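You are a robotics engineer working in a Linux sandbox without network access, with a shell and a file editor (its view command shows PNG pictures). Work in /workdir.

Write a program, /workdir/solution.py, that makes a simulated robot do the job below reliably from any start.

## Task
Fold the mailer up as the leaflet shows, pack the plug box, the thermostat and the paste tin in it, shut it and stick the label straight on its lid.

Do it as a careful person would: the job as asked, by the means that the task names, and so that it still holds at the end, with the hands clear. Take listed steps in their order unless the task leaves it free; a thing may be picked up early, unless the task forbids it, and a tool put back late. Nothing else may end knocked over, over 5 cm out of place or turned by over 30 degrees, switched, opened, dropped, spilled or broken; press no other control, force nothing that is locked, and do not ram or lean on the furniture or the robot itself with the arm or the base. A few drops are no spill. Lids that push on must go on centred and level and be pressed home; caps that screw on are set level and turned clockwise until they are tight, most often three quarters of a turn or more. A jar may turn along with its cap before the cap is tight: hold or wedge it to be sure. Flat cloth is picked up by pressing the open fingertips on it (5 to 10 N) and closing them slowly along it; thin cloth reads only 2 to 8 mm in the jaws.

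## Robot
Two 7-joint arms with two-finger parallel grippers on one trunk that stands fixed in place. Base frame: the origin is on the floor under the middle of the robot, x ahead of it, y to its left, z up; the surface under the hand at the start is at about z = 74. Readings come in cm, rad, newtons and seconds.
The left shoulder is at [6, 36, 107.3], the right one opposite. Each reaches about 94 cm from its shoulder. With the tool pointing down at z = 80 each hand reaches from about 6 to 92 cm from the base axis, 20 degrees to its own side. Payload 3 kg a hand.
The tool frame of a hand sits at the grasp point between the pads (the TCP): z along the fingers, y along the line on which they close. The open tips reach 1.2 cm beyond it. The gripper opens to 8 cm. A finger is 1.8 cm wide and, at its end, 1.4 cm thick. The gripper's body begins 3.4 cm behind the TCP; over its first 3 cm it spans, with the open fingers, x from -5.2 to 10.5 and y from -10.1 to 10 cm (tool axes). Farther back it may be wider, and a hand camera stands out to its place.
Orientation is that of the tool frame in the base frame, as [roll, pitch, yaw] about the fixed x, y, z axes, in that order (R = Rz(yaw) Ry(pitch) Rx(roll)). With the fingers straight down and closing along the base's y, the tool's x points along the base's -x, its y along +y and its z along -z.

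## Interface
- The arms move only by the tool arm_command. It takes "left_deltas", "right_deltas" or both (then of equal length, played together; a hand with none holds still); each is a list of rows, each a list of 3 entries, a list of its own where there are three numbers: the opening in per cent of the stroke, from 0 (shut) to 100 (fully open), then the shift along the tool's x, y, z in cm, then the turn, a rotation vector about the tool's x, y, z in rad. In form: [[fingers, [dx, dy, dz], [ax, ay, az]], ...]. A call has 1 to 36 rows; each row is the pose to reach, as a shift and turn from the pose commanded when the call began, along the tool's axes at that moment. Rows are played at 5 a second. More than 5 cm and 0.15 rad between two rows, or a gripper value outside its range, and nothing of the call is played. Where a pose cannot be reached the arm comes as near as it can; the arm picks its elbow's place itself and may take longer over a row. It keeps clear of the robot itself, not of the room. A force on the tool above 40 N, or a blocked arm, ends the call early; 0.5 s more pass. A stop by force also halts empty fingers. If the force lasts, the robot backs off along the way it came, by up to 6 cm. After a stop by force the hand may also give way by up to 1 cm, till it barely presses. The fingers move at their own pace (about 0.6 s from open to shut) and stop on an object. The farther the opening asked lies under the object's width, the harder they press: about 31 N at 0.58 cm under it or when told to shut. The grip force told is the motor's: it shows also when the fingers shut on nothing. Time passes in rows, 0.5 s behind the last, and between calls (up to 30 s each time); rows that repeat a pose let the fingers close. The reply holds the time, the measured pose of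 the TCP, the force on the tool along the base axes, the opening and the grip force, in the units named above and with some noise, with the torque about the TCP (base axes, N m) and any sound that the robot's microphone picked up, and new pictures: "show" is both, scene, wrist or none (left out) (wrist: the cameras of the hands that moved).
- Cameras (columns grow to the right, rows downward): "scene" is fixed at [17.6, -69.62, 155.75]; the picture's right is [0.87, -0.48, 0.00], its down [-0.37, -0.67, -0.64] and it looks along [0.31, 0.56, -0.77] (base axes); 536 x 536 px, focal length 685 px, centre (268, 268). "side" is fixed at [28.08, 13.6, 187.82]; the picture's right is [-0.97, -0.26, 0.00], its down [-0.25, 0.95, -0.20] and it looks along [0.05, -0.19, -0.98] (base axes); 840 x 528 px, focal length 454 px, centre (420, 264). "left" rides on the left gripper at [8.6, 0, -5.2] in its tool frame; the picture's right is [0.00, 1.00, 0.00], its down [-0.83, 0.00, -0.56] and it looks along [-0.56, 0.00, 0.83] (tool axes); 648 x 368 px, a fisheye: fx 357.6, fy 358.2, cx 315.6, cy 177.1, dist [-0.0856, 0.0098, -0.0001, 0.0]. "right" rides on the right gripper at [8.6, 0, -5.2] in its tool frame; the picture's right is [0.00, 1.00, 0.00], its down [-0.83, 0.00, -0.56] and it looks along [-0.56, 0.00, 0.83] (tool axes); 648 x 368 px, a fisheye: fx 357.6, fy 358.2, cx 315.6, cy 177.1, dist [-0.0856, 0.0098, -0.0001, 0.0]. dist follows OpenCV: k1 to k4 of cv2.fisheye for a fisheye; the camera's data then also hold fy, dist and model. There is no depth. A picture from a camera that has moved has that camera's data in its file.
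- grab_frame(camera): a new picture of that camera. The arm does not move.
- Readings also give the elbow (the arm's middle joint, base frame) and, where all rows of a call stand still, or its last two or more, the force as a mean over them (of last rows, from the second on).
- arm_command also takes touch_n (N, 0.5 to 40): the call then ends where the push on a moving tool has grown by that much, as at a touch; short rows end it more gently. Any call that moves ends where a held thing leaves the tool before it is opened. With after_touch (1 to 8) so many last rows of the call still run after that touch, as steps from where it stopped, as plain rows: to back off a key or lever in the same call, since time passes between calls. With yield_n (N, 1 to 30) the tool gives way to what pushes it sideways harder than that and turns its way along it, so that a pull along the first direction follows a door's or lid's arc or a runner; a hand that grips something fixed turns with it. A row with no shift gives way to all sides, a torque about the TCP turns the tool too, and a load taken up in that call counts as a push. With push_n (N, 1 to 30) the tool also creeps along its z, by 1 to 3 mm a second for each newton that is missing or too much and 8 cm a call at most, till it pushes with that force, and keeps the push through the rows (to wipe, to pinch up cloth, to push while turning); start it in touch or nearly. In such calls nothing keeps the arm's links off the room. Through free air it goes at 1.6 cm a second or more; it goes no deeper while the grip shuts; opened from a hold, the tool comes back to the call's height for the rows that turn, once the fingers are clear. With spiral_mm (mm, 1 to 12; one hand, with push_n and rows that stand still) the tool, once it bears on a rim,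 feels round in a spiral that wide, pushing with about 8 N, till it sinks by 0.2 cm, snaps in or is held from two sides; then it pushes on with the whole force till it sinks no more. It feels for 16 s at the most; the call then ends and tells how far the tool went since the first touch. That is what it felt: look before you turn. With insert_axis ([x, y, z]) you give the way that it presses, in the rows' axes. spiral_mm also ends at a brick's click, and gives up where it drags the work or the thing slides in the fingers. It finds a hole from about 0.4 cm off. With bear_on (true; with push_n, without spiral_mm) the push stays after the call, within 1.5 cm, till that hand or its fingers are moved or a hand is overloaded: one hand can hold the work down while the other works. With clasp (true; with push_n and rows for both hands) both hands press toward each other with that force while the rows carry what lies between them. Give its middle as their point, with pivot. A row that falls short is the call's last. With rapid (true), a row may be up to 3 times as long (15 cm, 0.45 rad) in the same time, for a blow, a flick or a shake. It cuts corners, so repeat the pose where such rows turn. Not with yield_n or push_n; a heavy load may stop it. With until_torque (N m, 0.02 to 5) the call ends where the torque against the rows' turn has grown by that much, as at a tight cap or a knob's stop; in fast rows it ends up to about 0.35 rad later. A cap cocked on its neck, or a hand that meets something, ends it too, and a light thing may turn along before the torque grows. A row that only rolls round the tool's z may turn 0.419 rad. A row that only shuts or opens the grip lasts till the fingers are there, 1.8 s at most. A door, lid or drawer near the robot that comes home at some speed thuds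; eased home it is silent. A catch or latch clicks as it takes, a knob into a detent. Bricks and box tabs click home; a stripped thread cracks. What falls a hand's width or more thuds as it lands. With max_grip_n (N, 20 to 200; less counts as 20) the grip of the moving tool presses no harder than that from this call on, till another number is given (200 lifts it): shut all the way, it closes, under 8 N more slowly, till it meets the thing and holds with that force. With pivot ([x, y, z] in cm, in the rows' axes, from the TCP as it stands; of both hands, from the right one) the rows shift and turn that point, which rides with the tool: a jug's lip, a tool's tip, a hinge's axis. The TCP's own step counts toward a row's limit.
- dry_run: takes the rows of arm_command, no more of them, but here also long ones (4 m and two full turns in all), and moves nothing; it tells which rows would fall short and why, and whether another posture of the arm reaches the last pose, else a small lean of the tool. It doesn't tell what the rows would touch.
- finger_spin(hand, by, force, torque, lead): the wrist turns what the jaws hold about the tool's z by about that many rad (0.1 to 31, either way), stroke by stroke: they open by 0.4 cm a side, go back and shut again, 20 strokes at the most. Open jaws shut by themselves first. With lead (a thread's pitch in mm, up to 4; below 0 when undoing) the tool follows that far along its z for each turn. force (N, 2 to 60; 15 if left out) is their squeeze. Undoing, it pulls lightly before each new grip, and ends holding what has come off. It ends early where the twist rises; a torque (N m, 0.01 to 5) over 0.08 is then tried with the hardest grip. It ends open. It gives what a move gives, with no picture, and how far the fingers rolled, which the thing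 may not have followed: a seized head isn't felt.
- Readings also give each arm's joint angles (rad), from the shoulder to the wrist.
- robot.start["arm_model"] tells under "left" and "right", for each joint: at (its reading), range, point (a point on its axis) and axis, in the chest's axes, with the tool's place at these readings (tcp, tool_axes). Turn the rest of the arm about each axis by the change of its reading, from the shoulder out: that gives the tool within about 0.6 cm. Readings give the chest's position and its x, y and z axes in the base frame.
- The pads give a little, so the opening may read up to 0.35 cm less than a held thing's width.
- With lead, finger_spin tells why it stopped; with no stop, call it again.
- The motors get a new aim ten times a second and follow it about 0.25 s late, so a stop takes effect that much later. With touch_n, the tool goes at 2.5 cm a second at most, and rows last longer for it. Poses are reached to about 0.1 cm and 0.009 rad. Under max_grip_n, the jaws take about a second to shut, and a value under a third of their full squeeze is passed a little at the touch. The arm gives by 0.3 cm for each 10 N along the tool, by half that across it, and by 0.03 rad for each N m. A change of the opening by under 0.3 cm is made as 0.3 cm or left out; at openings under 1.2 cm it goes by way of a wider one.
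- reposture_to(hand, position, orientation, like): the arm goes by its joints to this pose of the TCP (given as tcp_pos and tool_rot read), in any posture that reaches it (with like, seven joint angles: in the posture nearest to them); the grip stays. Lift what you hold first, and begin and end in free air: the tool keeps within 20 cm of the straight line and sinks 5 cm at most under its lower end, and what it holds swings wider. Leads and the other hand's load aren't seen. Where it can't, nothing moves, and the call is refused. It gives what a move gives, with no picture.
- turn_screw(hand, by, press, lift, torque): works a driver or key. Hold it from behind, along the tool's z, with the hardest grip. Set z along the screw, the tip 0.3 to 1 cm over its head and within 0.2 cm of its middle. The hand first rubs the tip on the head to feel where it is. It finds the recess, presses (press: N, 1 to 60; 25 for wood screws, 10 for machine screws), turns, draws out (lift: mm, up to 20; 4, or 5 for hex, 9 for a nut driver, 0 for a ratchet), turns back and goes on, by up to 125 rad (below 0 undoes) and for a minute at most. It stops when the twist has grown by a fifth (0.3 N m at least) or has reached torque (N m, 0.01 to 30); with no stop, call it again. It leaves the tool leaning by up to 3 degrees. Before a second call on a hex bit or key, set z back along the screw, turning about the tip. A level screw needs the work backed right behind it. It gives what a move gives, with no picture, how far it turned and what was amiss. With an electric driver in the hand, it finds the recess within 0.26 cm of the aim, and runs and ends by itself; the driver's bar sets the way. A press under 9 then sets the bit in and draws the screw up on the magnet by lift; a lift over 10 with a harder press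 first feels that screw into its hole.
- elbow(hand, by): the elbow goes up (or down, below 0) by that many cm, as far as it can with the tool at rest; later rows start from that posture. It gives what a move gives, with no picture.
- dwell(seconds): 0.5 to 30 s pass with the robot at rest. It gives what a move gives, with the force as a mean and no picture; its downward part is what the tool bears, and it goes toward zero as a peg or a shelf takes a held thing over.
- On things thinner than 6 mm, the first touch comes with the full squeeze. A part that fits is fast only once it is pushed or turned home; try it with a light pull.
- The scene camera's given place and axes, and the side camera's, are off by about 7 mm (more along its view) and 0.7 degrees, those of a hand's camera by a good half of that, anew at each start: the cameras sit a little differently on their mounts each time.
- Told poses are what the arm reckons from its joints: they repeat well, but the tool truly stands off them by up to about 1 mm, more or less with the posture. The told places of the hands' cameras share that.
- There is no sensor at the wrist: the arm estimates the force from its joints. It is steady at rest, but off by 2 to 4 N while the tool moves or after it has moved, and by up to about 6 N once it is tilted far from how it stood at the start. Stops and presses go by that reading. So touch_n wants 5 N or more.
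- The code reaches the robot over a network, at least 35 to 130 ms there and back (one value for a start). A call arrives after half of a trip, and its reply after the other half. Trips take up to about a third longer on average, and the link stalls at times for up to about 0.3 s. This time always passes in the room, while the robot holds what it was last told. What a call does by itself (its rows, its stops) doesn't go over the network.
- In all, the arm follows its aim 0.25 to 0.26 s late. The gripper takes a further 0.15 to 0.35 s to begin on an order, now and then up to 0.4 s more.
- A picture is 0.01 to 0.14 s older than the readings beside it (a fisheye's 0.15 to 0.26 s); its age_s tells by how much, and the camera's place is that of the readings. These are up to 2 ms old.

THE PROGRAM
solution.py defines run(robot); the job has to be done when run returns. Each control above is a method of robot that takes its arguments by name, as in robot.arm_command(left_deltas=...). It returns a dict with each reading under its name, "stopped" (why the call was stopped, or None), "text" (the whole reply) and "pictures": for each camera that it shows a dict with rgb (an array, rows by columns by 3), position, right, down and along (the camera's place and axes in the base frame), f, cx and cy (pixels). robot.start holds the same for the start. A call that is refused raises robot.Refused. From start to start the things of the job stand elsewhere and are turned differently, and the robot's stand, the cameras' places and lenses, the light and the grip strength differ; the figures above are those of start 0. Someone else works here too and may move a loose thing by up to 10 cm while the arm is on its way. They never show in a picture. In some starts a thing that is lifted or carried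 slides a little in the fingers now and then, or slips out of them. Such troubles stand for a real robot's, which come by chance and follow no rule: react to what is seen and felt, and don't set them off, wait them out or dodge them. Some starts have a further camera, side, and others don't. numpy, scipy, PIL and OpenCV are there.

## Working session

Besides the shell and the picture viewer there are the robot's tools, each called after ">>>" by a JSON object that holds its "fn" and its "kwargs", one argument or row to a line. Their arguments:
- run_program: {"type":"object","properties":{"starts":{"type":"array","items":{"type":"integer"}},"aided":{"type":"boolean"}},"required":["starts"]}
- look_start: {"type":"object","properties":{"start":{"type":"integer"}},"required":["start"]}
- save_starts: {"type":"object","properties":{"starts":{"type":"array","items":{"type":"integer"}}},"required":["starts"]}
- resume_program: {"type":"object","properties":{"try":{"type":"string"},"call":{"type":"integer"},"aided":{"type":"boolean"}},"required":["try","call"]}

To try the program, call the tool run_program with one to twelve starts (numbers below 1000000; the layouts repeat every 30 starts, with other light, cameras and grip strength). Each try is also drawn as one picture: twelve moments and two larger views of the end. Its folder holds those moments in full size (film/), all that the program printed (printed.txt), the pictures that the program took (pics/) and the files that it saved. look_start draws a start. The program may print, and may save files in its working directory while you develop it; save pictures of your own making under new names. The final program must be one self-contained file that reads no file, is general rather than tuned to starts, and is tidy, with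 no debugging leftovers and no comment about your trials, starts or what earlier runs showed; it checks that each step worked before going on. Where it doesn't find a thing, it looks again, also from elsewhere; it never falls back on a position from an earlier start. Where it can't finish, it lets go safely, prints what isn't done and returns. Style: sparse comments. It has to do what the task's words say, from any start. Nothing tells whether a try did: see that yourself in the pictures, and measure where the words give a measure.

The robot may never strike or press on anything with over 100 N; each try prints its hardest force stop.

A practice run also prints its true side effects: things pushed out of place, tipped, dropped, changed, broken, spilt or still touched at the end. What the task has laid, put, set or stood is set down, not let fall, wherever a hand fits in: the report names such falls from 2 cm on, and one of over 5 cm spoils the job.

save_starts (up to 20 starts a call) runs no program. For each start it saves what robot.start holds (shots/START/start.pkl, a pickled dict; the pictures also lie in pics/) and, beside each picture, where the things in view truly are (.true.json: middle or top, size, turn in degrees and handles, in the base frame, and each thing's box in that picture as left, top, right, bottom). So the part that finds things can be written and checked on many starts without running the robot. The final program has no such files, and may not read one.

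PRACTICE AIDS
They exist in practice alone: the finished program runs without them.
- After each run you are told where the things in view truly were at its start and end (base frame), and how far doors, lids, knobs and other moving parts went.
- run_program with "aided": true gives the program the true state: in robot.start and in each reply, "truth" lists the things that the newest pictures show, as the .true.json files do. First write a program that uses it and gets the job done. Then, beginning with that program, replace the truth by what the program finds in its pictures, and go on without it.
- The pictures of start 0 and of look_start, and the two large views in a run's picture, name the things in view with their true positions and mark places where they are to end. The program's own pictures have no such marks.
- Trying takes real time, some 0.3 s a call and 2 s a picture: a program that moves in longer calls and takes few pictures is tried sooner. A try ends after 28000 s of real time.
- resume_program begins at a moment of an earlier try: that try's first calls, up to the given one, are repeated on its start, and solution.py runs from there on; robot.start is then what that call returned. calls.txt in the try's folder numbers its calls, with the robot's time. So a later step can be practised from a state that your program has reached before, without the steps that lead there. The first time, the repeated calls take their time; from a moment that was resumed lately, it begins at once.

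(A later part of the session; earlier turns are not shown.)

```bash
cd /workdir; cat src/a_core.py; cat src/b_rig.py
```

```text
"""Folds a roll-end mailer, packs it, shuts it and labels it. Lengths in cm, fold angles in degrees."""
import re

import cv2
import numpy as np
from scipy.optimize import least_squares
from scipy.spatial.transform import Rotation

TABLE = 74.0
TIP = 1.22
HANDS = ('left', 'right')
OTHER = {'left': 'right', 'right': 'left'}
SIDE = {'left': -1, 'right': 1}
EX, EY, EZ = np.eye(3)


class Failed(Exception):
    pass


# ---------------------------------------------------------------- geometry

def vec(*a):
    return np.array(a, float)


def unit(v):
    return np.asarray(v, float) / np.linalg.norm(v)


def sin(deg):
    return np.sin(np.radians(deg))


def cos(deg):
    return np.cos(np.radians(deg))


def wrap(deg, period=360):
    return (deg + period / 2) % period - period / 2


def span(a, b, step):
    return np.linspace(a, b, max(1, int(np.ceil(abs(b - a) / step))) + 1)


def rotvec(T):
    return Rotation.from_matrix(T[:3, :3]).as_rotvec()


def shift(*p):
    T = np.eye(4)
    T[:3, 3] = np.hstack(p)
    return T


def turn(axis, deg, about=(0, 0, 0)):
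    T = np.eye(4)
    T[:3, :3] = cv2.Rodrigues(unit(axis) * np.radians(deg))[0]
    T[:3, 3] = about - T[:3, :3] @ about
    return T


def inv(T):
    out = np.eye(4)
    out[:3, :3] = T[:3, :3].T
    out[:3, 3] = -T[:3, :3].T @ T[:3, 3]
    return out


def apply(T, points):
    return np.asarray(points, float) @ T[:3, :3].T + T[:3, 3]


def on_table(x, y, yaw):
    return shift(x, y, TABLE) @ turn(EZ, yaw)


def yaw_of(T):
    return np.degrees(np.arctan2(T[1, 0], T[0, 0]))


def tool(point, z, x, at=(0, 0, 0)):
    """The tool pose with these z and x axes that puts its own point `at` on `point`."""
    z = unit(z)
    x = unit(x - z * np.dot(x, z))
    T = np.eye(4)
    T[:3, :3] = np.column_stack([x, np.cross(z, x), z])
    T[:3, 3] = point - T[:3, :3] @ at
    return T


def between(A, B, step=4.0, angle=8.0):
    """Poses on the straight way from A (left out) to B."""
    r, d = rotvec(inv(A) @ B), B[:3, 3] - A[:3, 3]
    n = max(1, int(np.ceil(max(np.linalg.norm(d) / step, np.degrees(np.linalg.norm(r)) / angle) - 1e-6)))
    out = []
    for k in range(1, n + 1):
        T = shift(d * k / n) @ A
        T[:3, :3] = A[:3, :3] @ cv2.Rodrigues(r * k / n)[0]
        out.append(T)
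    return out


def mirrored(T, s):
    """A tool pose for the mailer's right side (s = 1) or its mirror image on the left (s = -1)."""
    return np.diag([s, 1, 1, 1.0]) @ T @ np.diag([1, s, 1, 1.0])


# ---------------------------------------------------------------- the mailer
# Its frame: origin on the table under the floor's middle, x along the walls with the ears, y toward the lid.

CARD = 0.3
HALF_X, HALF_Y, WALL, LID, TUCK = 9.33, 6.15, 6.5, 11.98, 5.87


def _panels():
    def both(half):
        return half + [(-x, y) for x, y in half[::-1]]

    ear = [(9, 6.5), (14.7, 6.5), (14.7, 10.9), (12, 12.35), (9, 12.4)]
    wing = [(8.22, 12.95), (10.3, 13.35), (12.2, 14.6), (13.5, 16.4), (13.9, 18.3), (13.9, 22), (8.22, 23.9)]
    table = {
        'floor': (None, (0, 0), EX, both([(HALF_X, -HALF_Y), (HALF_X, HALF_Y)])),
        'front': ('floor', (0, -HALF_Y), -EX, both([(9, -12.65), (9, -HALF_Y)])),
        'back': ('floor', (0, HALF_Y), EX, both([(9, HALF_Y), (9, 12.65)])),
        'lid': ('back', (0, 12.65), EX, both([(8.22, 12.65), (8.22, 24.63)])),
        'tuck': ('lid', (0, 24.63), EX, both([(7.8, 24.63), (7.8, 28.3), (7.2, 29.8), (5.7, 30.5)])),
    }
    for side, s in SIDE.items():
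        for name, parent, x, outline in (
                ('front ear', 'front', 9, [(x, -y) for x, y in ear]),
                ('back ear', 'back', 9, ear),
                ('wing', 'lid', 8.22, wing),
                ('outer', 'floor', HALF_X, [(HALF_X, -6.15), (15.83, -6.15), (15.83, 6.15), (HALF_X, 6.15)]),
                ('top', side + ' outer', 15.83, [(15.83, -6.15), (16.52, -6.15), (16.52, 6.15), (15.83, 6.15)]),
                ('inner', side + ' top', 16.52, [(16.52, -5.8), (22.9, -5.8), (22.9, 5.8), (16.52, 5.8)])):
            table[f'{side} {name}'] = (parent, (s * x, 0), -s * EY, [(s * x, y) for x, y in outline])
    return {name: (parent, vec(*hinge, CARD / 2), axis, np.array([(x, y, CARD / 2) for x, y in outline]))
            for name, (parent, hinge, axis, outline) in table.items()}


PANELS = _panels()


def panel_frames(folds):
    """For each panel the motion that takes it from the flat blank to its folded place."""
    frames = {None: np.eye(4)}
    for name, (parent, hinge, axis, _) in PANELS.items():
        frames[name] = frames[parent] @ turn(axis, folds.get(name, 0), hinge)
    del frames[None]
    return frames


# ---------------------------------------------------------------- the arms

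class Arm:
    """Kinematics of one arm, to tell beforehand which ways it can go."""

    def __init__(self, start, hand):
        model = start['arm_model'][hand]
        chest = shift(start['chest position'])
        chest[:3, :3] = np.array(start['chest axes']).T
        self.q0 = np.array(model['at'])
        self.low, self.high = np.array(model['range']).T
        self.points = apply(chest, model['point'])
        self.axes = np.array(model['axis']) @ chest[:3, :3].T
        self.tool0 = chest @ shift(model['tcp'])
        self.tool0[:3, :3] = chest[:3, :3] @ np.array(model['tool_axes']).T
        self.inward = SIDE[hand] * np.sign(self.axes[5, 1])

    def forward(self, q):
        T, points, axes = np.eye(4), np.empty((7, 3)), np.empty((7, 3))
        for i in range(7):
            points[i], axes[i] = apply(T, self.points[i]), T[:3, :3] @ self.axes[i]
            T = T @ turn(self.axes[i], np.degrees(q[i] - self.q0[i]), self.points[i])
        return T @ self.tool0, points, axes

    def solve(self, goal, q):
        """Joint angles near q that reach the goal, or None."""
        low, high = self.low + 0.04, self.high - 0.04
        for _ in range(25):
            T, points, axes = self.forward(q)
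            error = np.r_[(goal[:3, 3] - T[:3, 3]) / 30, rotvec(goal @ inv(T))]
            if np.abs(error).max() < 0.002:
                return q
            J = np.vstack([np.cross(axes, T[:3, 3] - points).T / 30, axes.T])
            free = np.ones(7)
            for _ in range(2):
                Jf = J * free
                step = Jf.T @ np.linalg.solve(Jf @ Jf.T + 1e-3 * np.eye(6), error)
                free = free * ~((q + step < low) | (q + step > high))
            q = np.clip(q + step * min(1, 0.3 / (np.abs(step).max() + 1e-9)), low, high)
        return None

    def follow(self, poses, q):
        """Joint angles along a dense way, or None."""
        out = []
        for T in poses:
            q = self.solve(T, q)
            if q is None:
                return None
            out.append(q)
        return out

    def balls(self, q):
        """Spheres (x, y, z, r) round the arm, from the elbow to the flange."""
        T, points, axes = self.forward(q)
        elbow, wrist, cover = points[3], points[4], axes[5] * self.inward
        ahead = unit(np.sign(axes[4] @ (wrist - elbow)) * axes[4])
        out = [(*elbow, 8.5), (*(elbow + points[1]) / 2, 8)]
        out += [(*(wrist - ahead * d), 6.2) for d in (0, 20, 26, 32, 38)]
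        out += [(*(wrist - ahead * d + cover * c), 5) for d, c in ((0, 7.5), (7, 8), (14, 6.5), (20, 4))]
        out += [(*apply(T, (0, 0, -d)), 5) for d in (13, 17, 21, 25)]
        return np.array(out)


def hand_boxes(opening):
    """Boxes (low corner, high corner) round the gripper in its tool frame; the fingers come first."""
    g = opening / 25
    fingers = [((-0.9, g, -0.55), (0.9, g + 1.45, TIP)), ((-1.05, g, -1.5), (1.05, g + 2.05, -0.55)),
               ((-1.05, g, -3.4), (1.05, g + 2.65, -1.5))]
    fingers += [((a[0], -b[1], a[2]), (b[0], -a[1], b[2])) for a, b in fingers]
    return np.array(fingers + [((-2, -10.2, -5), (2, 10.2, -3.4)), ((-3.1, -10.2, -10.4), (3.1, 10.2, -5)),
                               ((-5.2, -1.5, -9), (-2, 1.5, -5.3)), ((7, -1.4, -7.6), (10.5, 1.4, -4)),
                               ((3, -0.7, -9.6), (7.5, 0.7, -6.6))])


def box_points(boxes, gap):
    out = []
    for low, high in boxes:
        grid = np.stack(np.meshgrid(*[span(a, b, gap) for a, b in zip(low, high)]), -1).reshape(-1, 3)
        out.append(grid[((grid == low) | (grid == high)).any(1)])
    return np.vstack(out)


def box_distance(points, boxes):
    """Signed distance of each point from the nearest box."""
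    d = np.maximum(boxes[:, 0] - points[:, None], points[:, None] - boxes[:, 1])
    return (np.linalg.norm(np.maximum(d, 0), axis=2) + np.minimum(d.max(2), 0)).min(1)


def leaning(azimuth, lean, spin):
    """The tool's turn when it leans toward that azimuth; at spin 0 its camera is on top."""
    d = vec(cos(azimuth), sin(azimuth), 0)
    return tool(vec(0, 0, 0), -d * sin(lean) - EZ * cos(lean), -d * cos(lean) + EZ * sin(lean)) @ turn(EZ, spin)


def outer_face(name, gap=0.25):
    outline = PANELS[name][3][:, :2].astype(np.float32)
    grid = np.stack(np.meshgrid(*map(span, outline.min(0), outline.max(0), (gap, gap))), -1).reshape(-1, 2)
    return np.array([(x, y, 0) for x, y in grid if cv2.pointPolygonTest(outline, (float(x), float(y)), True) > -0.01])


FACES = {name: outer_face(name) for name in PANELS}


def against(R, name, point, folds):
    """The tool, turned by R, with its shut fingers just touching a panel's outer face, their tip over that point."""
    F = panel_frames(folds)[name]
    face, fingers = apply(F, FACES[name]), hand_boxes(0)[:6]
    T = shift(apply(F, (*point, -7))) @ R @ shift(0, 0, -TIP)
    for _ in range(16):
        T = shift(F[:3, 2] * box_distance(apply(inv(T), face), fingers).min()) @ T
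    return T


# ---------------------------------------------------------------- moving

class Stopped(Failed):
    pass


def upright(T):
    """The nearest pose with the fingers straight down."""
    axis = np.cross(T[:3, 2], -EZ)
    if np.linalg.norm(axis) < 1e-4:
        return T.copy()
    return turn(axis, np.degrees(np.arccos(np.clip(-T[2, 2], -1, 1))), T[:3, 3]) @ T


def raised(T, z):
    return shift(0, 0, max(0, z - T[2, 3])) @ T


def back_off(T, d):
    return T @ shift(0, 0, -d)


def dense(start, poses, step=4.0, angle=7.5):
    out = [start]
    for T in poses:
        out += between(out[-1], T, step, angle)
    return out[1:]


class Rig:
    """The robot with absolute poses (4 x 4, base frame) in place of its relative rows."""

    def __init__(self, robot):
        self.robot, self.reply = robot, robot.start
        self.arms = {h: Arm(robot.start, h) for h in HANDS}
        self.aim = {h: self.pose(h) for h in HANDS}
        self.strained, self.heard = set(), ''
        self.opening = {h: 100.0 if self.width(h) > 7.5 else 12.5 * self.width(h) for h in HANDS}

    def pose(self, hand):
        T = shift(self.reply[hand + '_tcp_pos'])
        T[:3, :3] = Rotation.from_euler('xyz', self.reply[hand + '_tool_rot']).as_matrix()
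        return T

    def joints(self, hand):
        return np.array(self.reply[hand + '_joint angles'])

    def width(self, hand):
        return self.reply[hand + '_grip_width']

    def force(self, hand):
        return np.array(self.reply[hand + '_wrist_force'])

    def picture(self, camera):
        return self.robot.grab_frame(camera=camera)['pictures'][camera]

    def wait(self, seconds):
        self.reply = self.robot.dwell(seconds=seconds)

    def play(self, rows, **options):
        """Plays rows (pose, opening) of one hand or both, in as few calls as may be."""
        count = max(map(len, rows.values()))
        rows = {h: r + r[-1:] * (count - len(r)) for h, r in rows.items()}
        done = 0
        while done < count:
            local = {h: [(inv(self.aim[h]) @ T, g) for T, g in r[done:done + 36]] for h, r in rows.items()}
            n = min(next((i for i, (D, _) in enumerate(r) if i and np.trace(D) < 1.8), len(r)) for r in local.values())
            deltas = {h + '_deltas': [[float(g), D[:3, 3].tolist(), rotvec(D).tolist()] for D, g in r[:n]]
                      for h, r in local.items()}
            self.reply = self.robot.arm_command(**deltas, **options)
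            self.heard += ''.join(re.findall('heard:.*', self.reply['text']))
            relaxed = re.search(r'row (\d+) \((\w+) hand\): the held thing left', self.reply['stopped'] or '')
            if relaxed and self.width(relaxed[2]) > CARD / 2:
                done += min(n, max(1, int(relaxed[1]) - 1))
                self.aim = {h: self.pose(h) for h in HANDS}
                rows = {h: self.rows(h, r[min(done, count - 1):]) for h, r in rows.items()}
                return self.play(rows, **options)
            done += n
            for h, r in rows.items():
                self.aim[h], self.opening[h] = r[done - 1]
            short = next((line for line in self.reply['text'].splitlines() if 'short' in line), None)
            if 'push_n' in options:
                self.strained |= set(rows)
            if self.reply['stopped'] or short or 'push_n' in options:
                for h in HANDS if self.reply['stopped'] else rows:
                    self.aim[h] = self.pose(h)
            if self.reply['stopped'] or short:
                raise Stopped(self.reply['stopped'] or short)

    def rows(self, hand, way, step=4.0, angle=7.5):
        """A way is a list of poses or of (pose, opening); the opening changes evenly toward each."""
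        out = [(self.aim[hand], self.opening[hand])]
        for goal in way:
            T0, g0 = out[-1]
            T, g = goal if isinstance(goal, tuple) else (goal, g0)
            poses = between(T0, T, step, angle)
            out += [(P, g0 + (g - g0) * (k + 1) / len(poses)) for k, P in enumerate(poses)]
        return out[1:]

    def go(self, hand, way, step=4.0, angle=7.5, **options):
        self.play({hand: self.rows(hand, way, step, angle)}, **options)

    def touch(self, hand, way, step, force=5):
        """Goes along the way till the hand meets something, and tells whether it did."""
        try:
            self.go(hand, way, step, touch_n=force)
        except Stopped as stop:
            if 'changed by' not in str(stop):
                raise
            return True
        return False

    def push(self, hand, way, force, direction, step=4.0, **options):
        self.go(hand, way, step, push_n=force, insert_axis=(direction @ self.aim[hand][:3, :3]).tolist(), **options)

    def insist(self, action):
        """Repeats a move that a brief jolt has stopped."""
        for _ in range(3):
            try:
                return action()
            except Stopped:
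                pass
        return action()

    def grip(self, hand, opening, **options):
        self.play({hand: [(self.aim[hand], opening)] * 3}, **options)

    def settle(self, hand, T, tolerance=0.03):
        """Takes out what the arm's own control leaves of the way to a pose."""
        for _ in range(4):
            error = T[:3, 3] - self.pose(hand)[:3, 3]
            if np.abs(error).max() < tolerance:
                return
            self.go(hand, [shift(np.clip(0.9 * error, -0.3, 0.3)) @ self.aim[hand]], step=0.15)

    def bear(self, hand, force):
        """Presses straight down, and keeps pressing while the other hand works."""
        self.insist(lambda: self.push(hand, [self.aim[hand]] * 10, force, -EZ, bear_on=True))

    def relax(self, hand):
        """Lifts a hand that has pressed: only in free air does its reading tell where the robot is aiming it."""
        if hand in self.strained:
            self.go(hand, [shift(0, 0, 3) @ self.aim[hand]], step=1)
            self.aim[hand] = self.pose(hand)
            self.strained.remove(hand)

    def route(self, hand, way, height, start=None):
        """A way over `height` to the first pose from which the arm can go on through the rest, and its joints."""
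        T0, q0 = start or (self.aim[hand], self.joints(hand))
        A, B = upright(raised(T0, height)), upright(raised(way[0], height))
        near = wrap(yaw_of(B) - yaw_of(A))
        for swing in (near, near - 360 * np.sign(near)):
            over = [shift(t * (B[:3, 3] - A[:3, 3])) @ turn(EZ, t * swing, A[:3, 3]) @ A for t in span(0, 1, 0.25)]
            lead = [raised(T0, min(height, T0[2, 3] + 8))] + over + [raised(way[0], min(height, way[0][2, 3] + 8)), way[0]]
            joints = self.arms[hand].follow(dense(T0, lead + list(way[1:]), 8, 15), q0)
            if joints is not None:
                return lead, joints
        return None

    def travel(self, hand, way, height, opening=None):
        """Goes to the first pose of a way, in a posture that suits the rest of it."""
        self.relax(hand)
        found = self.route(hand, way, height)
        if found is None:
            raise Failed(f'the {hand} arm cannot reach there')
        lead = found[0]
        self.go(hand, lead[:1] + [(T, self.opening[hand] if opening is None else opening) for T in lead[1:]], step=4.8)

    def rest(self, hand):
        """Takes a hand up and out of the other's way."""
        self.travel(hand, [tool(vec(42, -42 * SIDE[hand], TABLE + 34), -EZ, -EX)], TABLE + 30)
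```

```bash
cd /workdir; cat src/d_job.py
```

```text
# ---------------------------------------------------------------- the job

def pinch(hand, x=7.4, lean=10):
    """The tool pose that holds the flat front wall by its edge, in the mailer's frame."""
    return mirrored(tool(vec(x, -HALF_Y - 5.9, CARD / 2), vec(-sin(lean), cos(lean), 0), EX), SIDE[hand])


def front_at(angle):
    return turn(-EX, angle, PANELS['front'][1])


def lifter(x, y, z, lean, flip):
    """Shut fingers, the lower edge of their flat back at this point of a flap's frame."""
    T = tool(vec(x, y, z), vec(0, sin(lean), -cos(lean)), flip * EX)
    return T @ shift(0, -np.sign(T[1, 1]) * 1.3, -TIP)


def presser(x, y, azimuth):
    """Fingertips on the flat card, the hand leaning over toward its camera."""
    d = vec(cos(azimuth), sin(azimuth), 0)
    return tool(vec(x, y, CARD), -d * sin(20) - EZ * cos(20), d, at=(0.9, 0, TIP))


def fork(x, y, z, lean, opening, finger=1):
    """Fingers side by side along x, leaning outward, with the end of the outer (1) or inner (-1) pad at that point."""
    return tool(vec(x, y, z), vec(-sin(lean), 0, -cos(lean)), -EY, at=(0, -finger * opening / 25, TIP)), opening


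def scoop(hinge, length, y, angle, lean, opening, swing=0, lap=1.3):
    """The fork with its outer pad under the edge of a panel that stands at this angle."""
    edge = vec(hinge, y, CARD / 2) + length * vec(cos(angle), 0, sin(angle)) + CARD / 2 * vec(sin(angle), 0, -cos(angle))
    along = max(angle, 90 - lean)
    tip = edge - lap * vec(cos(along), 0, sin(along))
    return turn(EZ, swing, tip) @ fork(*tip, lean, opening)[0], opening


def side_scoop(angle, y=0):
    return scoop(HALF_X, 13.57, y, angle, np.interp(angle, (60, 88), (40, 30)), np.interp(angle, (60, 88), (100, 55)))


def curl(finger, y, keys):
    """The fork's way with one fingertip on the inner wall, through keys of the three folds, lean, opening, reach and aside."""
    keys, way = np.array(keys, float), []
    for t in span(0, len(keys) - 1, 1 / 6):
        outer, top, inner, lean, opening, reach, aside = (np.interp(t, range(len(keys)), k) for k in keys.T)
        F = panel_frames({'right outer': outer, 'right top': top, 'right inner': inner})['right inner']
        pad = apply(F, (16.52 + reach, y, 0))
        pad -= F[:3, 2] * max(0, 1.45 * finger * vec(cos(lean), 0, -sin(lean)) @ F[:3, 2])
        way.append((turn(EZ, aside, pad) @ turn(EX, aside, pad) @ fork(*pad, lean, opening, finger)[0], opening))
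    return way


def back_ear_pinch(angle):
    """The tool on the back ear while the back wall stands at this angle."""
    F = panel_frames({'back': angle, 'right back ear': np.interp(angle, (40, 70), (82, 92))})['right back ear']
    lean, normal = max(30 - angle, -13), F[:3, 2]
    z = vec(0, -sin(lean), -cos(lean))
    z -= normal * (z @ normal)
    return tool(apply(F, (13.0, 11.0, CARD / 2)), z, np.cross(normal, z)), 0


def lid_part(name, lid=0, wing=0, tuck=0):
    return panel_frames({'back': 89, 'lid': lid, 'right wing': wing, 'tuck': tuck})[name]


def with_pad(R, side, corner, point, opening):
    """The tool, turned by R, with a corner at the end of one pad (the one toward `side`) at that point."""
    at = (corner, np.sign(R[:3, 1] @ side) * opening / 25, TIP)
    return tool(point, R[:3, 2], R[:3, 0], at=at), opening


def wing_pinch(angle):
    return lid_part('right wing', wing=angle) @ tool(vec(12.4, 21.3, CARD / 2), vec(-sin(20), -cos(20), 0), EX), 0


def wing_push(angle):
    point = apply(lid_part('right wing', wing=angle), (np.interp(angle, (100, 135), (11.1, 12.8)), 20.5, 0))
    return with_pad(wing_pinch(np.interp(angle, (100, 135), (100, 92)))[0], EX, -0.9, point, 70)


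def tuck_pinch(lid, tuck):
    return lid_part('tuck', lid, tuck=tuck) @ tool(vec(4.5, 28.3, CARD / 2), vec(-sin(10), -cos(10), 0), EX), 0


def tuck_press(lid, tuck):
    """The tuck flap's edge in the corner between the palm and the front finger."""
    R = turn(EX, np.clip(lid + tuck - 90, 0, 15)) @ tool(vec(0, 0, 0), -EZ, EX)
    return tool(apply(lid_part('tuck', lid, tuck=tuck), (4.5, 30.5, 0)), R[:3, 2], EX, at=(0, 4.1, -3.4)), 100


def lid_back(lid):
    """The open fork with its rear fingertip on the lid."""
    R = turn(EX, min(lid + 3, 10)) @ tool(vec(0, 0, 0), -EZ, EX)
    return with_pad(R, EY, 0, apply(lid_part('lid', lid), (2.5, 22.3, 0)), 100)


def lid_front(lid, tuck):
    """The fork astride the lid's front edge, one fingertip on the lid and one on the tuck flap."""
    R = turn(EX, 10) @ tool(vec(0, 0, 0), -EZ, EX)
    F, point = lid_part('lid', lid), apply(lid_part('tuck', lid, tuck=tuck), (2.5, 28.1, 0))
    gap = (F[:3, 3] - point) @ F[:3, 2] / (-R[:3, 1] @ F[:3, 2])
    return with_pad(R, -EY, 0, point, 12.5 * gap)


def through(pose, keys, parts=5):
    keys = np.array(keys, float)
    return [pose(*(np.interp(t, range(len(keys)), k) for k in keys.T)) for t in span(0, len(keys) - 1, 1 / parts)]


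ITEMS = {'plug box': (2.2, 4.5, 0, -3.2, 0.3, 1.15), 'paste tin': (2.9, 4.85, 10, 3.0, 2.0, 1.1),
         'thermostat': (3.05, 5.1, 0, 1.5, -2.85, 0.25)}


class Job:
    def __init__(self, robot):
        self.rig = Rig(robot)
        self.box = np.eye(4)
        self.folds = dict.fromkeys(PANELS, 0.0)

    def hold_down(self, hand, T, force, opening):
        rig = self.rig
        rig.travel(hand, [shift(0, 0, 5) @ T, T], 90, opening)
        rig.go(hand, [shift(0, 0, 0.6) @ T], step=1.5)
        rig.insist(lambda: rig.go(hand, [shift(0, 0, -0.15) @ T], step=0.08))
        rig.bear(hand, force)

    def raise_flap(self, hand, H, length, x, flip):
        """Presses the fingers' back against a flap's edge and takes it up by friction.

        A first low lift leaves the edge off the table, so that the second one holds it higher on the fingers."""
        rig, ahead = self.rig, H[:3, 1]

        def at(y, z, lean=0):
            return H @ lifter(x, y, z, lean, flip)

        def tip():
            return apply(inv(H) @ rig.pose(hand) @ inv(lifter(0, 0, 0, 0, flip)), (0, 0, 0))[1:]

        def lift(edge, low, first, last, leaning):
            rig.go(hand, [at(edge - 0.6, low + 0.4)], step=0.5)
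            rig.go(hand, [at(edge - 0.5, low)], step=0.05)
            if not rig.touch(hand, [at(edge + 0.7, low)], 0.05):
                return None
            rig.push(hand, [at(tip()[0], low - 0.12)], 8, ahead, step=0.04)
            edge, z = tip()
            way = [at(edge + length * (cos(first) - cos(a)), z + length * (sin(a) - sin(first)), leaning * (a - first))
                   for a in span(first, last, 3)[1:]]
            rig.push(hand, way + way[-1:] * 15, 8, ahead)
            self.note(last)
            return edge if (rig.pose(hand)[:3, 3] - way[-1][:3, 3]) @ ahead < 0.6 else None

        edge = -length
        for stage in ((0.02, 0, 27, 0), (0.25, 8, 47, 0.4)):
            for _ in range(6):
                rig.insist(lambda: rig.go(hand, [at(edge - 0.8, tip()[1] + 0.3)], step=0.5))
                try:
                    found = lift(edge, *stage)
                except Stopped:
                    found = None
                    rig.bear(OTHER[hand], 25)
                if found is not None:
                    edge = found
                    break
            else:
                raise Failed('could not lift the edge of the blank')
        edge += length * cos(8)
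        rig.go(hand, [at(edge - 3.5, 4.4, 17), at(edge - 2.0, 5.0, 18)], step=0.4)
        self.note('70')
        rig.wait(3)
        rig.go(hand, [at(edge - 3.5, 4.4, 17), at(-6.5, 4.6, 17), at(-7, 8, 17)], step=1)

    def pick(self, name, hand, height, lean=0):
        """Takes an item from the table and returns the tool's pose in the item's frame."""
        rig = self.rig
        for _ in range(4):
            item = self.find_item(name)
            G = item @ tool(vec(0, 0, height), vec(0, sin(lean), -cos(lean)), -EY)
            rig.travel(hand, [back_off(G, 7), G], 90, 100)
            try:
                rig.go(hand, [G], step=0.5, touch_n=12)
                rig.grip(hand, 0)
            except Stopped:
                pass
            if abs(rig.width(hand) - ITEMS[name][1]) < 0.3:
                return inv(item) @ G
            rig.grip(hand, 100)
            rig.go(hand, [back_off(G, 7)])
        raise Failed(f'could not take the {name}')

    def park(self, name, x, y):
        rig = self.rig
        grasp = self.pick(name, 'left', ITEMS[name][0])
        P = on_table(x, y, -90) @ shift(0, 0, 0.1) @ grasp
        rig.go('left', [back_off(rig.aim['left'], 8), back_off(P, 8), back_off(P, 1)])
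        rig.go('left', [P], step=0.3)
        rig.grip('left', 100)
        rig.go('left', [back_off(P, 8)])

    def take_front(self, hand, x, angle=74):
        """Raises the front wall between the open fingers and pinches it, while the other hand holds the mailer."""
        rig = self.rig
        G = pinch(hand, x, 0)
        P = self.box @ front_at(angle) @ G
        first = min(self.folds['front'] - 8, angle)
        way = []
        for a in span(first, angle, 4):
            edge = apply(self.box @ front_at(a), (x, -HALF_Y - WALL, 0))
            way.append(tool(edge, P[:3, 2], P[:3, 0], at=(0, 2.4 * SIDE[hand], -0.6)))
        before = shift(-1.2 * self.box[:3, 1]) @ way[0]
        rig.travel(hand, [back_off(before, 5)] + way, 92, 60)
        rig.go(hand, [before], step=1)
        rig.go(hand, way + [(P, 8)], step=0.4)
        rig.grip(hand, 0)
        if not 0.12 < rig.width(hand) < 0.5:
            raise Failed('the front wall is not in the fingers')
        self.holder, self.grasp, self.folds['front'] = hand, G, angle

    def bend_front(self, angle):
        self.rig.go(self.holder, [self.front_pose(a) for a in span(self.folds['front'], angle, 4)])
        self.folds['front'] = angle

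    def front_pose(self, angle, box=None):
        return (self.box if box is None else box) @ front_at(angle) @ self.grasp

    def placed(self, hand, way):
        """A way given for the mailer's right side, on this hand's side of it in the base frame."""
        return [(self.box @ mirrored(T, SIDE[hand]), opening) for T, opening in way]

    def set_front(self):
        """Bends the front wall right over and holds it there, so that it stays nearly upright afterwards."""
        rig, hand, other = self.rig, self.holder, OTHER[self.holder]
        x = abs(self.grasp[0, 3])

        def pushing(angle):
            point = apply(front_at(angle), (x, -HALF_Y - 5.3, 0))
            return tool(point, vec(-sin(10), 0, -cos(10)), EX, at=(0, 1.2, TIP)), 30

        self.bend_front(90)
        self.hold_down(other, self.box @ mirrored(presser(8.6, 3.5, 60), SIDE[other]), 20, 0)
        rig.go(hand, self.placed(hand, [pushing(90)]), step=0.2)
        rig.go(hand, self.placed(hand, map(pushing, span(90, 147, 3))))
        self.note('over')
        rig.wait(8)
        rig.go(hand, self.placed(hand, map(pushing, span(147, 72, 6))))
        self.note('free')
        self.grasp, self.folds['front'] = pinch(hand), 84
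        rig.go(hand, [(self.front_pose(84), 20)], step=0.3)
        rig.grip(hand, 0)
        rig.rest(other)

    def fold_front_ear(self, hand):
        rig, way = self.rig, []
        self.bend_front(90)
        for angle in span(-12, 143, 6):
            R = leaning(-10, np.interp(angle, (-12, 139), (20, 28)), np.interp(angle, (-12, 139), (-100, -90)))
            way.append((against(R, 'right front ear', (13.4, -10.3), {'front': 90, 'right front ear': angle}), 0))
        way = self.placed(hand, way)
        above = shift(0, 0, 7) @ way[0][0]
        rig.travel(hand, [above] + [T for T, _ in way], 92, 0)
        rig.go(hand, way, step=1)
        self.note('ear', [hand + ' front ear'])
        rig.wait(5)
        rig.go(hand, way[:-14:-1])
        rig.go(hand, [shift(0, 0, 7) @ rig.aim[hand]])
        self.folds[hand + ' front ear'] = 81

    def scoop_up(self, hand, way, height, name):
        """Lifts the mailer's front, gets a finger under the edge at which the way begins, and goes along the way."""
        rig, way = self.rig, self.placed(hand, way)
        outside = shift(3 * SIDE[hand] * self.box[:3, 0]) @ way[0][0]
        rig.travel(hand, [shift(0, 0, 6) @ outside, outside] + [T for T, _ in way], 92, 100)
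        down = rig.aim[self.holder]
        rig.go(self.holder, [shift(0, 0, height) @ self.front_pose(84)], step=1)
        self.note('tilted', [name])
        rig.go(hand, [outside], step=1.5)
        rig.go(hand, way[:1], step=0.6)
        rig.go(self.holder, [down], step=0.6)
        self.note('under', [name])
        rig.go(hand, way[:8], step=1)
        self.note('mid', [name])
        rig.go(hand, way[7:], step=1)
        self.note('up', [name])
        return way

    def fold_back_ear(self, hand):
        way = [scoop(9, 5.7, 9.4, a, np.interp(a, (50, 139), (40, 20)), np.interp(a, (50, 110), (100, 40)),
                     np.interp(a, (30, 80), (12, 0))) for a in span(23, 140, 6)]
        way = self.scoop_up(hand, way, 7, hand + ' back ear')
        self.rig.wait(5)
        self.rig.go(hand, way[:-14:-1])
        self.rig.go(hand, [shift(0, 0, 5) @ self.rig.aim[hand]])
        self.folds[hand + ' back ear'] = 81

    def lift_side(self, hand):
        way = self.scoop_up(hand, [side_scoop(a) for a in span(9.5, 65, 5)], 4.5, hand + ' outer')
        self.rig.go(hand, way[:1:-1])
        self.rig.go(hand, [shift(2 * SIDE[hand] * self.box[:3, 0]) @ self.rig.aim[hand]])
        self.folds[hand + ' outer'] = 25

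    def change_hands(self):
        rig, old, new = self.rig, self.holder, OTHER[self.holder]
        self.bend_front(82)
        rig.grip(old, 30)
        rig.go(old, [back_off(rig.aim[old], 5)])
        rig.rest(old)
        self.holder, self.grasp = new, pinch(new)
        P = self.front_pose(82)
        rig.travel(new, [back_off(P, 5), P], 92, 35)
        rig.go(new, [P], step=1)
        rig.grip(new, 0)

    def slide(self, box):
        way = [shift(0, 0, 0.5) @ B for B in [self.box] + between(self.box, box, 1.5, 3)] + [box]
        self.rig.go(self.holder, [self.front_pose(self.folds['front'], B) for B in way])
        self.box = box

    def let_go(self, hand, opening=30):
        self.rig.grip(hand, opening)
        self.rig.go(hand, [back_off(self.rig.aim[hand], 6)], step=1.5)

    def raise_back(self, hand):
        """Pulls the back wall up by its ear, which turns between the pads."""
        rig = self.rig
        way = self.placed(hand, map(back_ear_pinch, span(0, 90, 3)))
        G = way[0][0]
        rig.travel(hand, [back_off(G, 5)] + [T for T, _ in way], 92, 35)
        rig.go(hand, [G], step=1)
        rig.grip(hand, 0, max_grip_n=22)
        rig.go(hand, way[:21])
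        self.note('60', ['back', 'front'])
        level = [shift(0, 0, way[20][0][2, 3] - T[2, 3]) @ T for T, _ in way[20:]]
        rig.push(hand, level + level[-1:] * 8, 20, -EZ, bear_on=True)
        self.folds['back'] = 90
        self.note('up', ['back', 'front'])

    def pin_walls(self, hand):
        """Sinks astride the front wall: one finger keeps it upright, the palm's far end holds the back wall's ear down."""
        def astride(z):
            pad = vec(7.5, -HALF_Y - 0.25, z)
            return turn(EZ, -11, pad) @ turn(EX, -4, pad) @ tool(pad, -EZ, EX, at=(0, 1.2, 0)), 30

        self.rig.go(hand, self.placed(hand, [astride(6), astride(4.3)]), step=0.5)
        self.rig.bear(hand, 25)
        self.holder = None
        self.note('pinned', ['back', 'front'])

    def hold_box(self, hand, x=6.9, y=-5.7, pitch=0):
        """Bears on a finished side wall with the palm, the fingers astride the front wall or ahead of it."""
        down = vec(0, -sin(pitch), -cos(pitch))
        way = self.placed(hand, [(tool(vec(x, y, z + 10 * sin(pitch)), down, EX), 30) for z in (9, 4.1)])
        self.rig.travel(hand, [T for T, _ in way], 90, 30)
        self.rig.go(hand, way, step=0.8)
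        self.rig.bear(hand, 25)
        self.note('held', ['back', 'front'])

    def roll_side(self, hand):
        rig, N = self.rig, [hand + ' outer', hand + ' top', hand + ' inner', 'front', 'back']
        outward = SIDE[hand] * self.box[:3, 0]
        way = self.placed(hand, [side_scoop(a, -1) for a in span(9.5, 88, 5)])
        outside = shift(2.5 * outward) @ way[0][0]
        rig.travel(hand, [shift(0, 0, 8) @ outside, outside] + [T for T, _ in way], 96, 100)
        rig.go(hand, [outside] + way, step=1)
        self.note('88', N)
        rig.wait(3)
        rig.go(hand, [(shift(14 * outward + 3 * EZ) @ rig.aim[hand], 0)], step=2)
        self.sync('raised', N)
        way = self.placed(hand, curl(-1, -1, [
            (40, 3, 3, 40, 0, 3.4, 0), (70, 5, 5, 35, 0, 3.4, 0), (91, 20, 8, 32, 30, 3.4, 0), (91, 55, 10, 28, 80, 3.5, 0), (91, 85, 12, 24, 85, 3.8, 0),
            (91, 92, 25, 18, 72, 4.1, 0), (91, 95, 42, 10, 58, 4.3, 0), (91, 92, 62, 3, 40, 4.1, 0), (91, 85, 85, 0, 28, 4.0, 0)]))
        rig.go(hand, [shift(3 * outward) @ way[0][0]])
        rig.go(hand, way, step=1)
        self.note('curled', N)
        self.latch_side(hand)

    def latch_side(self, hand):
        """Squeezes the double wall till its tabs stand over their slots, and presses them home with the palm."""
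        rig, N = self.rig, [hand + ' outer', hand + ' top', hand + ' inner']

        def astride(x, z, opening):
            return self.placed(hand, [(tool(vec(x, -1, z), -EZ, -EY), opening)])

        rig.heard = ''
        for _ in range(5):
            rig.go(hand, astride(8.8, 3.5, 28), step=0.2)
            rig.grip(hand, 0, max_grip_n=200)
            self.note('shut', N)
            if rig.width(hand) < 1.15:
                break
        rig.go(hand, astride(8.95, 3.55, 20) * 3)
        rig.go(hand, astride(8.95, 2.7, 20) * 3, step=0.06)
        self.note('pressed', N)
        rig.go(hand, astride(8.95, 9, 35), step=1)
        if 'click' not in rig.heard:
            raise Failed(f'the {hand} wall did not click home')

    def pack(self, name, hand):
        rig = self.rig
        height, _, lean, x, y, drop = ITEMS[name]
        grasp = self.pick(name, hand, height, lean)
        P = self.box @ shift(x, y, CARD + drop) @ grasp
        above = shift(0, 0, 7.5) @ P
        rig.go(hand, [shift(0, 0, 12) @ rig.aim[hand]])
        rig.wait(1); print('weight', rig.reply[hand + '_mean force'])
        rig.travel(hand, [shift(-5 * self.box[:3, 1] + 4 * EZ) @ above, above, P], 90)
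        rig.go(hand, [above], step=2)
        rig.go(hand, [P], step=0.6)
        self.note('in', ['lid'])
        rig.grip(hand, 12.5 * (rig.width(hand) + 0.6))
        rig.wait(1); print('weight', rig.reply[hand + '_mean force'])
        rig.go(hand, [above, shift(-5 * self.box[:3, 1] + 4 * EZ) @ above], step=1.5)

    def unhand(self, hand):
        self.rig.relax(hand)
        self.rig.go(hand, [shift(0, 0, 4) @ self.rig.aim[hand]])
        self.rig.rest(hand)

    def fold_wing(self, hand):
        rig, N = self.rig, ['lid', hand + ' wing']
        roll = self.placed(hand, map(wing_pinch, span(0, 100, 6)))
        push = self.placed(hand, map(wing_push, span(100, 146, 4)))
        G = roll[0][0]
        rig.travel(hand, [back_off(G, 4)] + [T for T, _ in roll + push], 103, 45)
        rig.go(hand, [G], step=1)
        rig.grip(hand, 0, max_grip_n=20)
        self.note('pinched', N)
        rig.go(hand, roll)
        self.note('rolled', N)
        rig.go(hand, push, step=0.5)
        self.note('over', N)
        rig.wait(5)
        rig.go(hand, push[::-1] + [shift(1.8 * SIDE[hand] * self.box[:3, 0]) @ push[0][0]], step=1)
        rig.go(hand, [back_off(rig.aim[hand], 5)])
        self.folds[hand + ' wing'] = 81
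        self.note('free', N)

    def fold_tuck(self, hand):
        rig, N = self.rig, ['lid', 'tuck']
        bend = self.placed(hand, through(tuck_pinch, [(0, 0), (-24, 40)]))
        press = self.placed(hand, through(tuck_press, [(-8, 28), (-20, 65), (-30, 110), (-36, 141)]))
        G = bend[0][0]
        rig.travel(hand, [back_off(G, 5)] + [T for T, _ in bend + press], 104, 60)
        rig.go(hand, [G], step=1)
        rig.grip(hand, 0, max_grip_n=20)
        rig.go(hand, bend)
        self.note('bent', N)
        rig.wait(2)
        rig.grip(hand, 100)
        self.note('open', N)
        rig.go(hand, [shift(0, 0, 1.5) @ press[0][0]] + press[:6], step=0.5)
        self.note('65', N)
        rig.go(hand, press[5:], step=0.5)
        self.note('over', N)
        rig.wait(5)
        rig.go(hand, press[:8:-1] + [shift(-3 * self.box[:3, 1] + 3 * EZ) @ press[9][0]], step=0.7)
        rig.go(hand, [shift(0, 0, 7) @ rig.aim[hand]])
        self.folds['tuck'], self.folds['lid'] = 80, -12
        self.note('free', N)

    def hold_rim(self, hand):
        """Bears on a side wall's outer edge with one fingertip, clear of the lid's way."""
        T = tool(vec(HALF_X + CARD / 2, -3, WALL + CARD), vec(-sin(25), 0, -cos(25)), EX, at=(-0.2, -4.7, TIP))
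        way = self.placed(hand, [(shift(2, 0, 5) @ T, 100), (shift(0, 0, 0.5) @ T, 100), (shift(0, 0, -0.1) @ T, 100)])
        self.rig.travel(hand, [T for T, _ in way], 92, 100)
        self.rig.go(hand, way[:2], step=1)
        self.rig.go(hand, way[2:], step=0.1)
        self.rig.bear(hand, 20)
        self.note('rim', ['lid'])

    def shut_lid(self, hand):
        rig, N = self.rig, ['lid', 'tuck', 'left wing', 'right wing']
        lower = self.placed(hand, map(lid_back, span(self.folds['lid'] - 10, 42, 4)))
        enter = self.placed(hand, through(lid_front, [(44, 76), (51, 95), (59, 111), (69, 106)]))
        R = tool(vec(0, 0, 0), -EZ, EX)
        sink = self.placed(hand, [with_pad(R, EY, 0, vec(2.5, 1, z), 100) for z in (8.9, 7.0)])
        rig.travel(hand, [back_off(lower[0][0], 5)] + [T for T, _ in lower + enter + sink], 103, 100)
        rig.go(hand, lower, step=0.6)
        self.note('42', N)
        rig.go(hand, enter[:6], step=0.3)
        self.note('51', N)
        rig.go(hand, enter[5:11], step=0.3)
        self.note('59', N)
        rig.go(hand, enter[10:], step=0.3)
        self.note('69', N)
        rig.go(hand, sink, step=0.2)
        self.note('down', N)
        rig.go(hand, self.placed(hand, [(shift(2.5, -3, 12) @ R, 100), (shift(2, -4, 12) @ R, 0)]), step=1)
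        self.note('off', N)
        rig.go(hand, self.placed(hand, [(shift(2, -4, 8.2) @ R, 0)]), step=0.3)
        rig.push(hand, [rig.aim[hand]] * 25, 12, -EZ)
        self.note('pressed', N)
        rig.relax(hand)
        rig.wait(5)
        self.note('shut', N)
```

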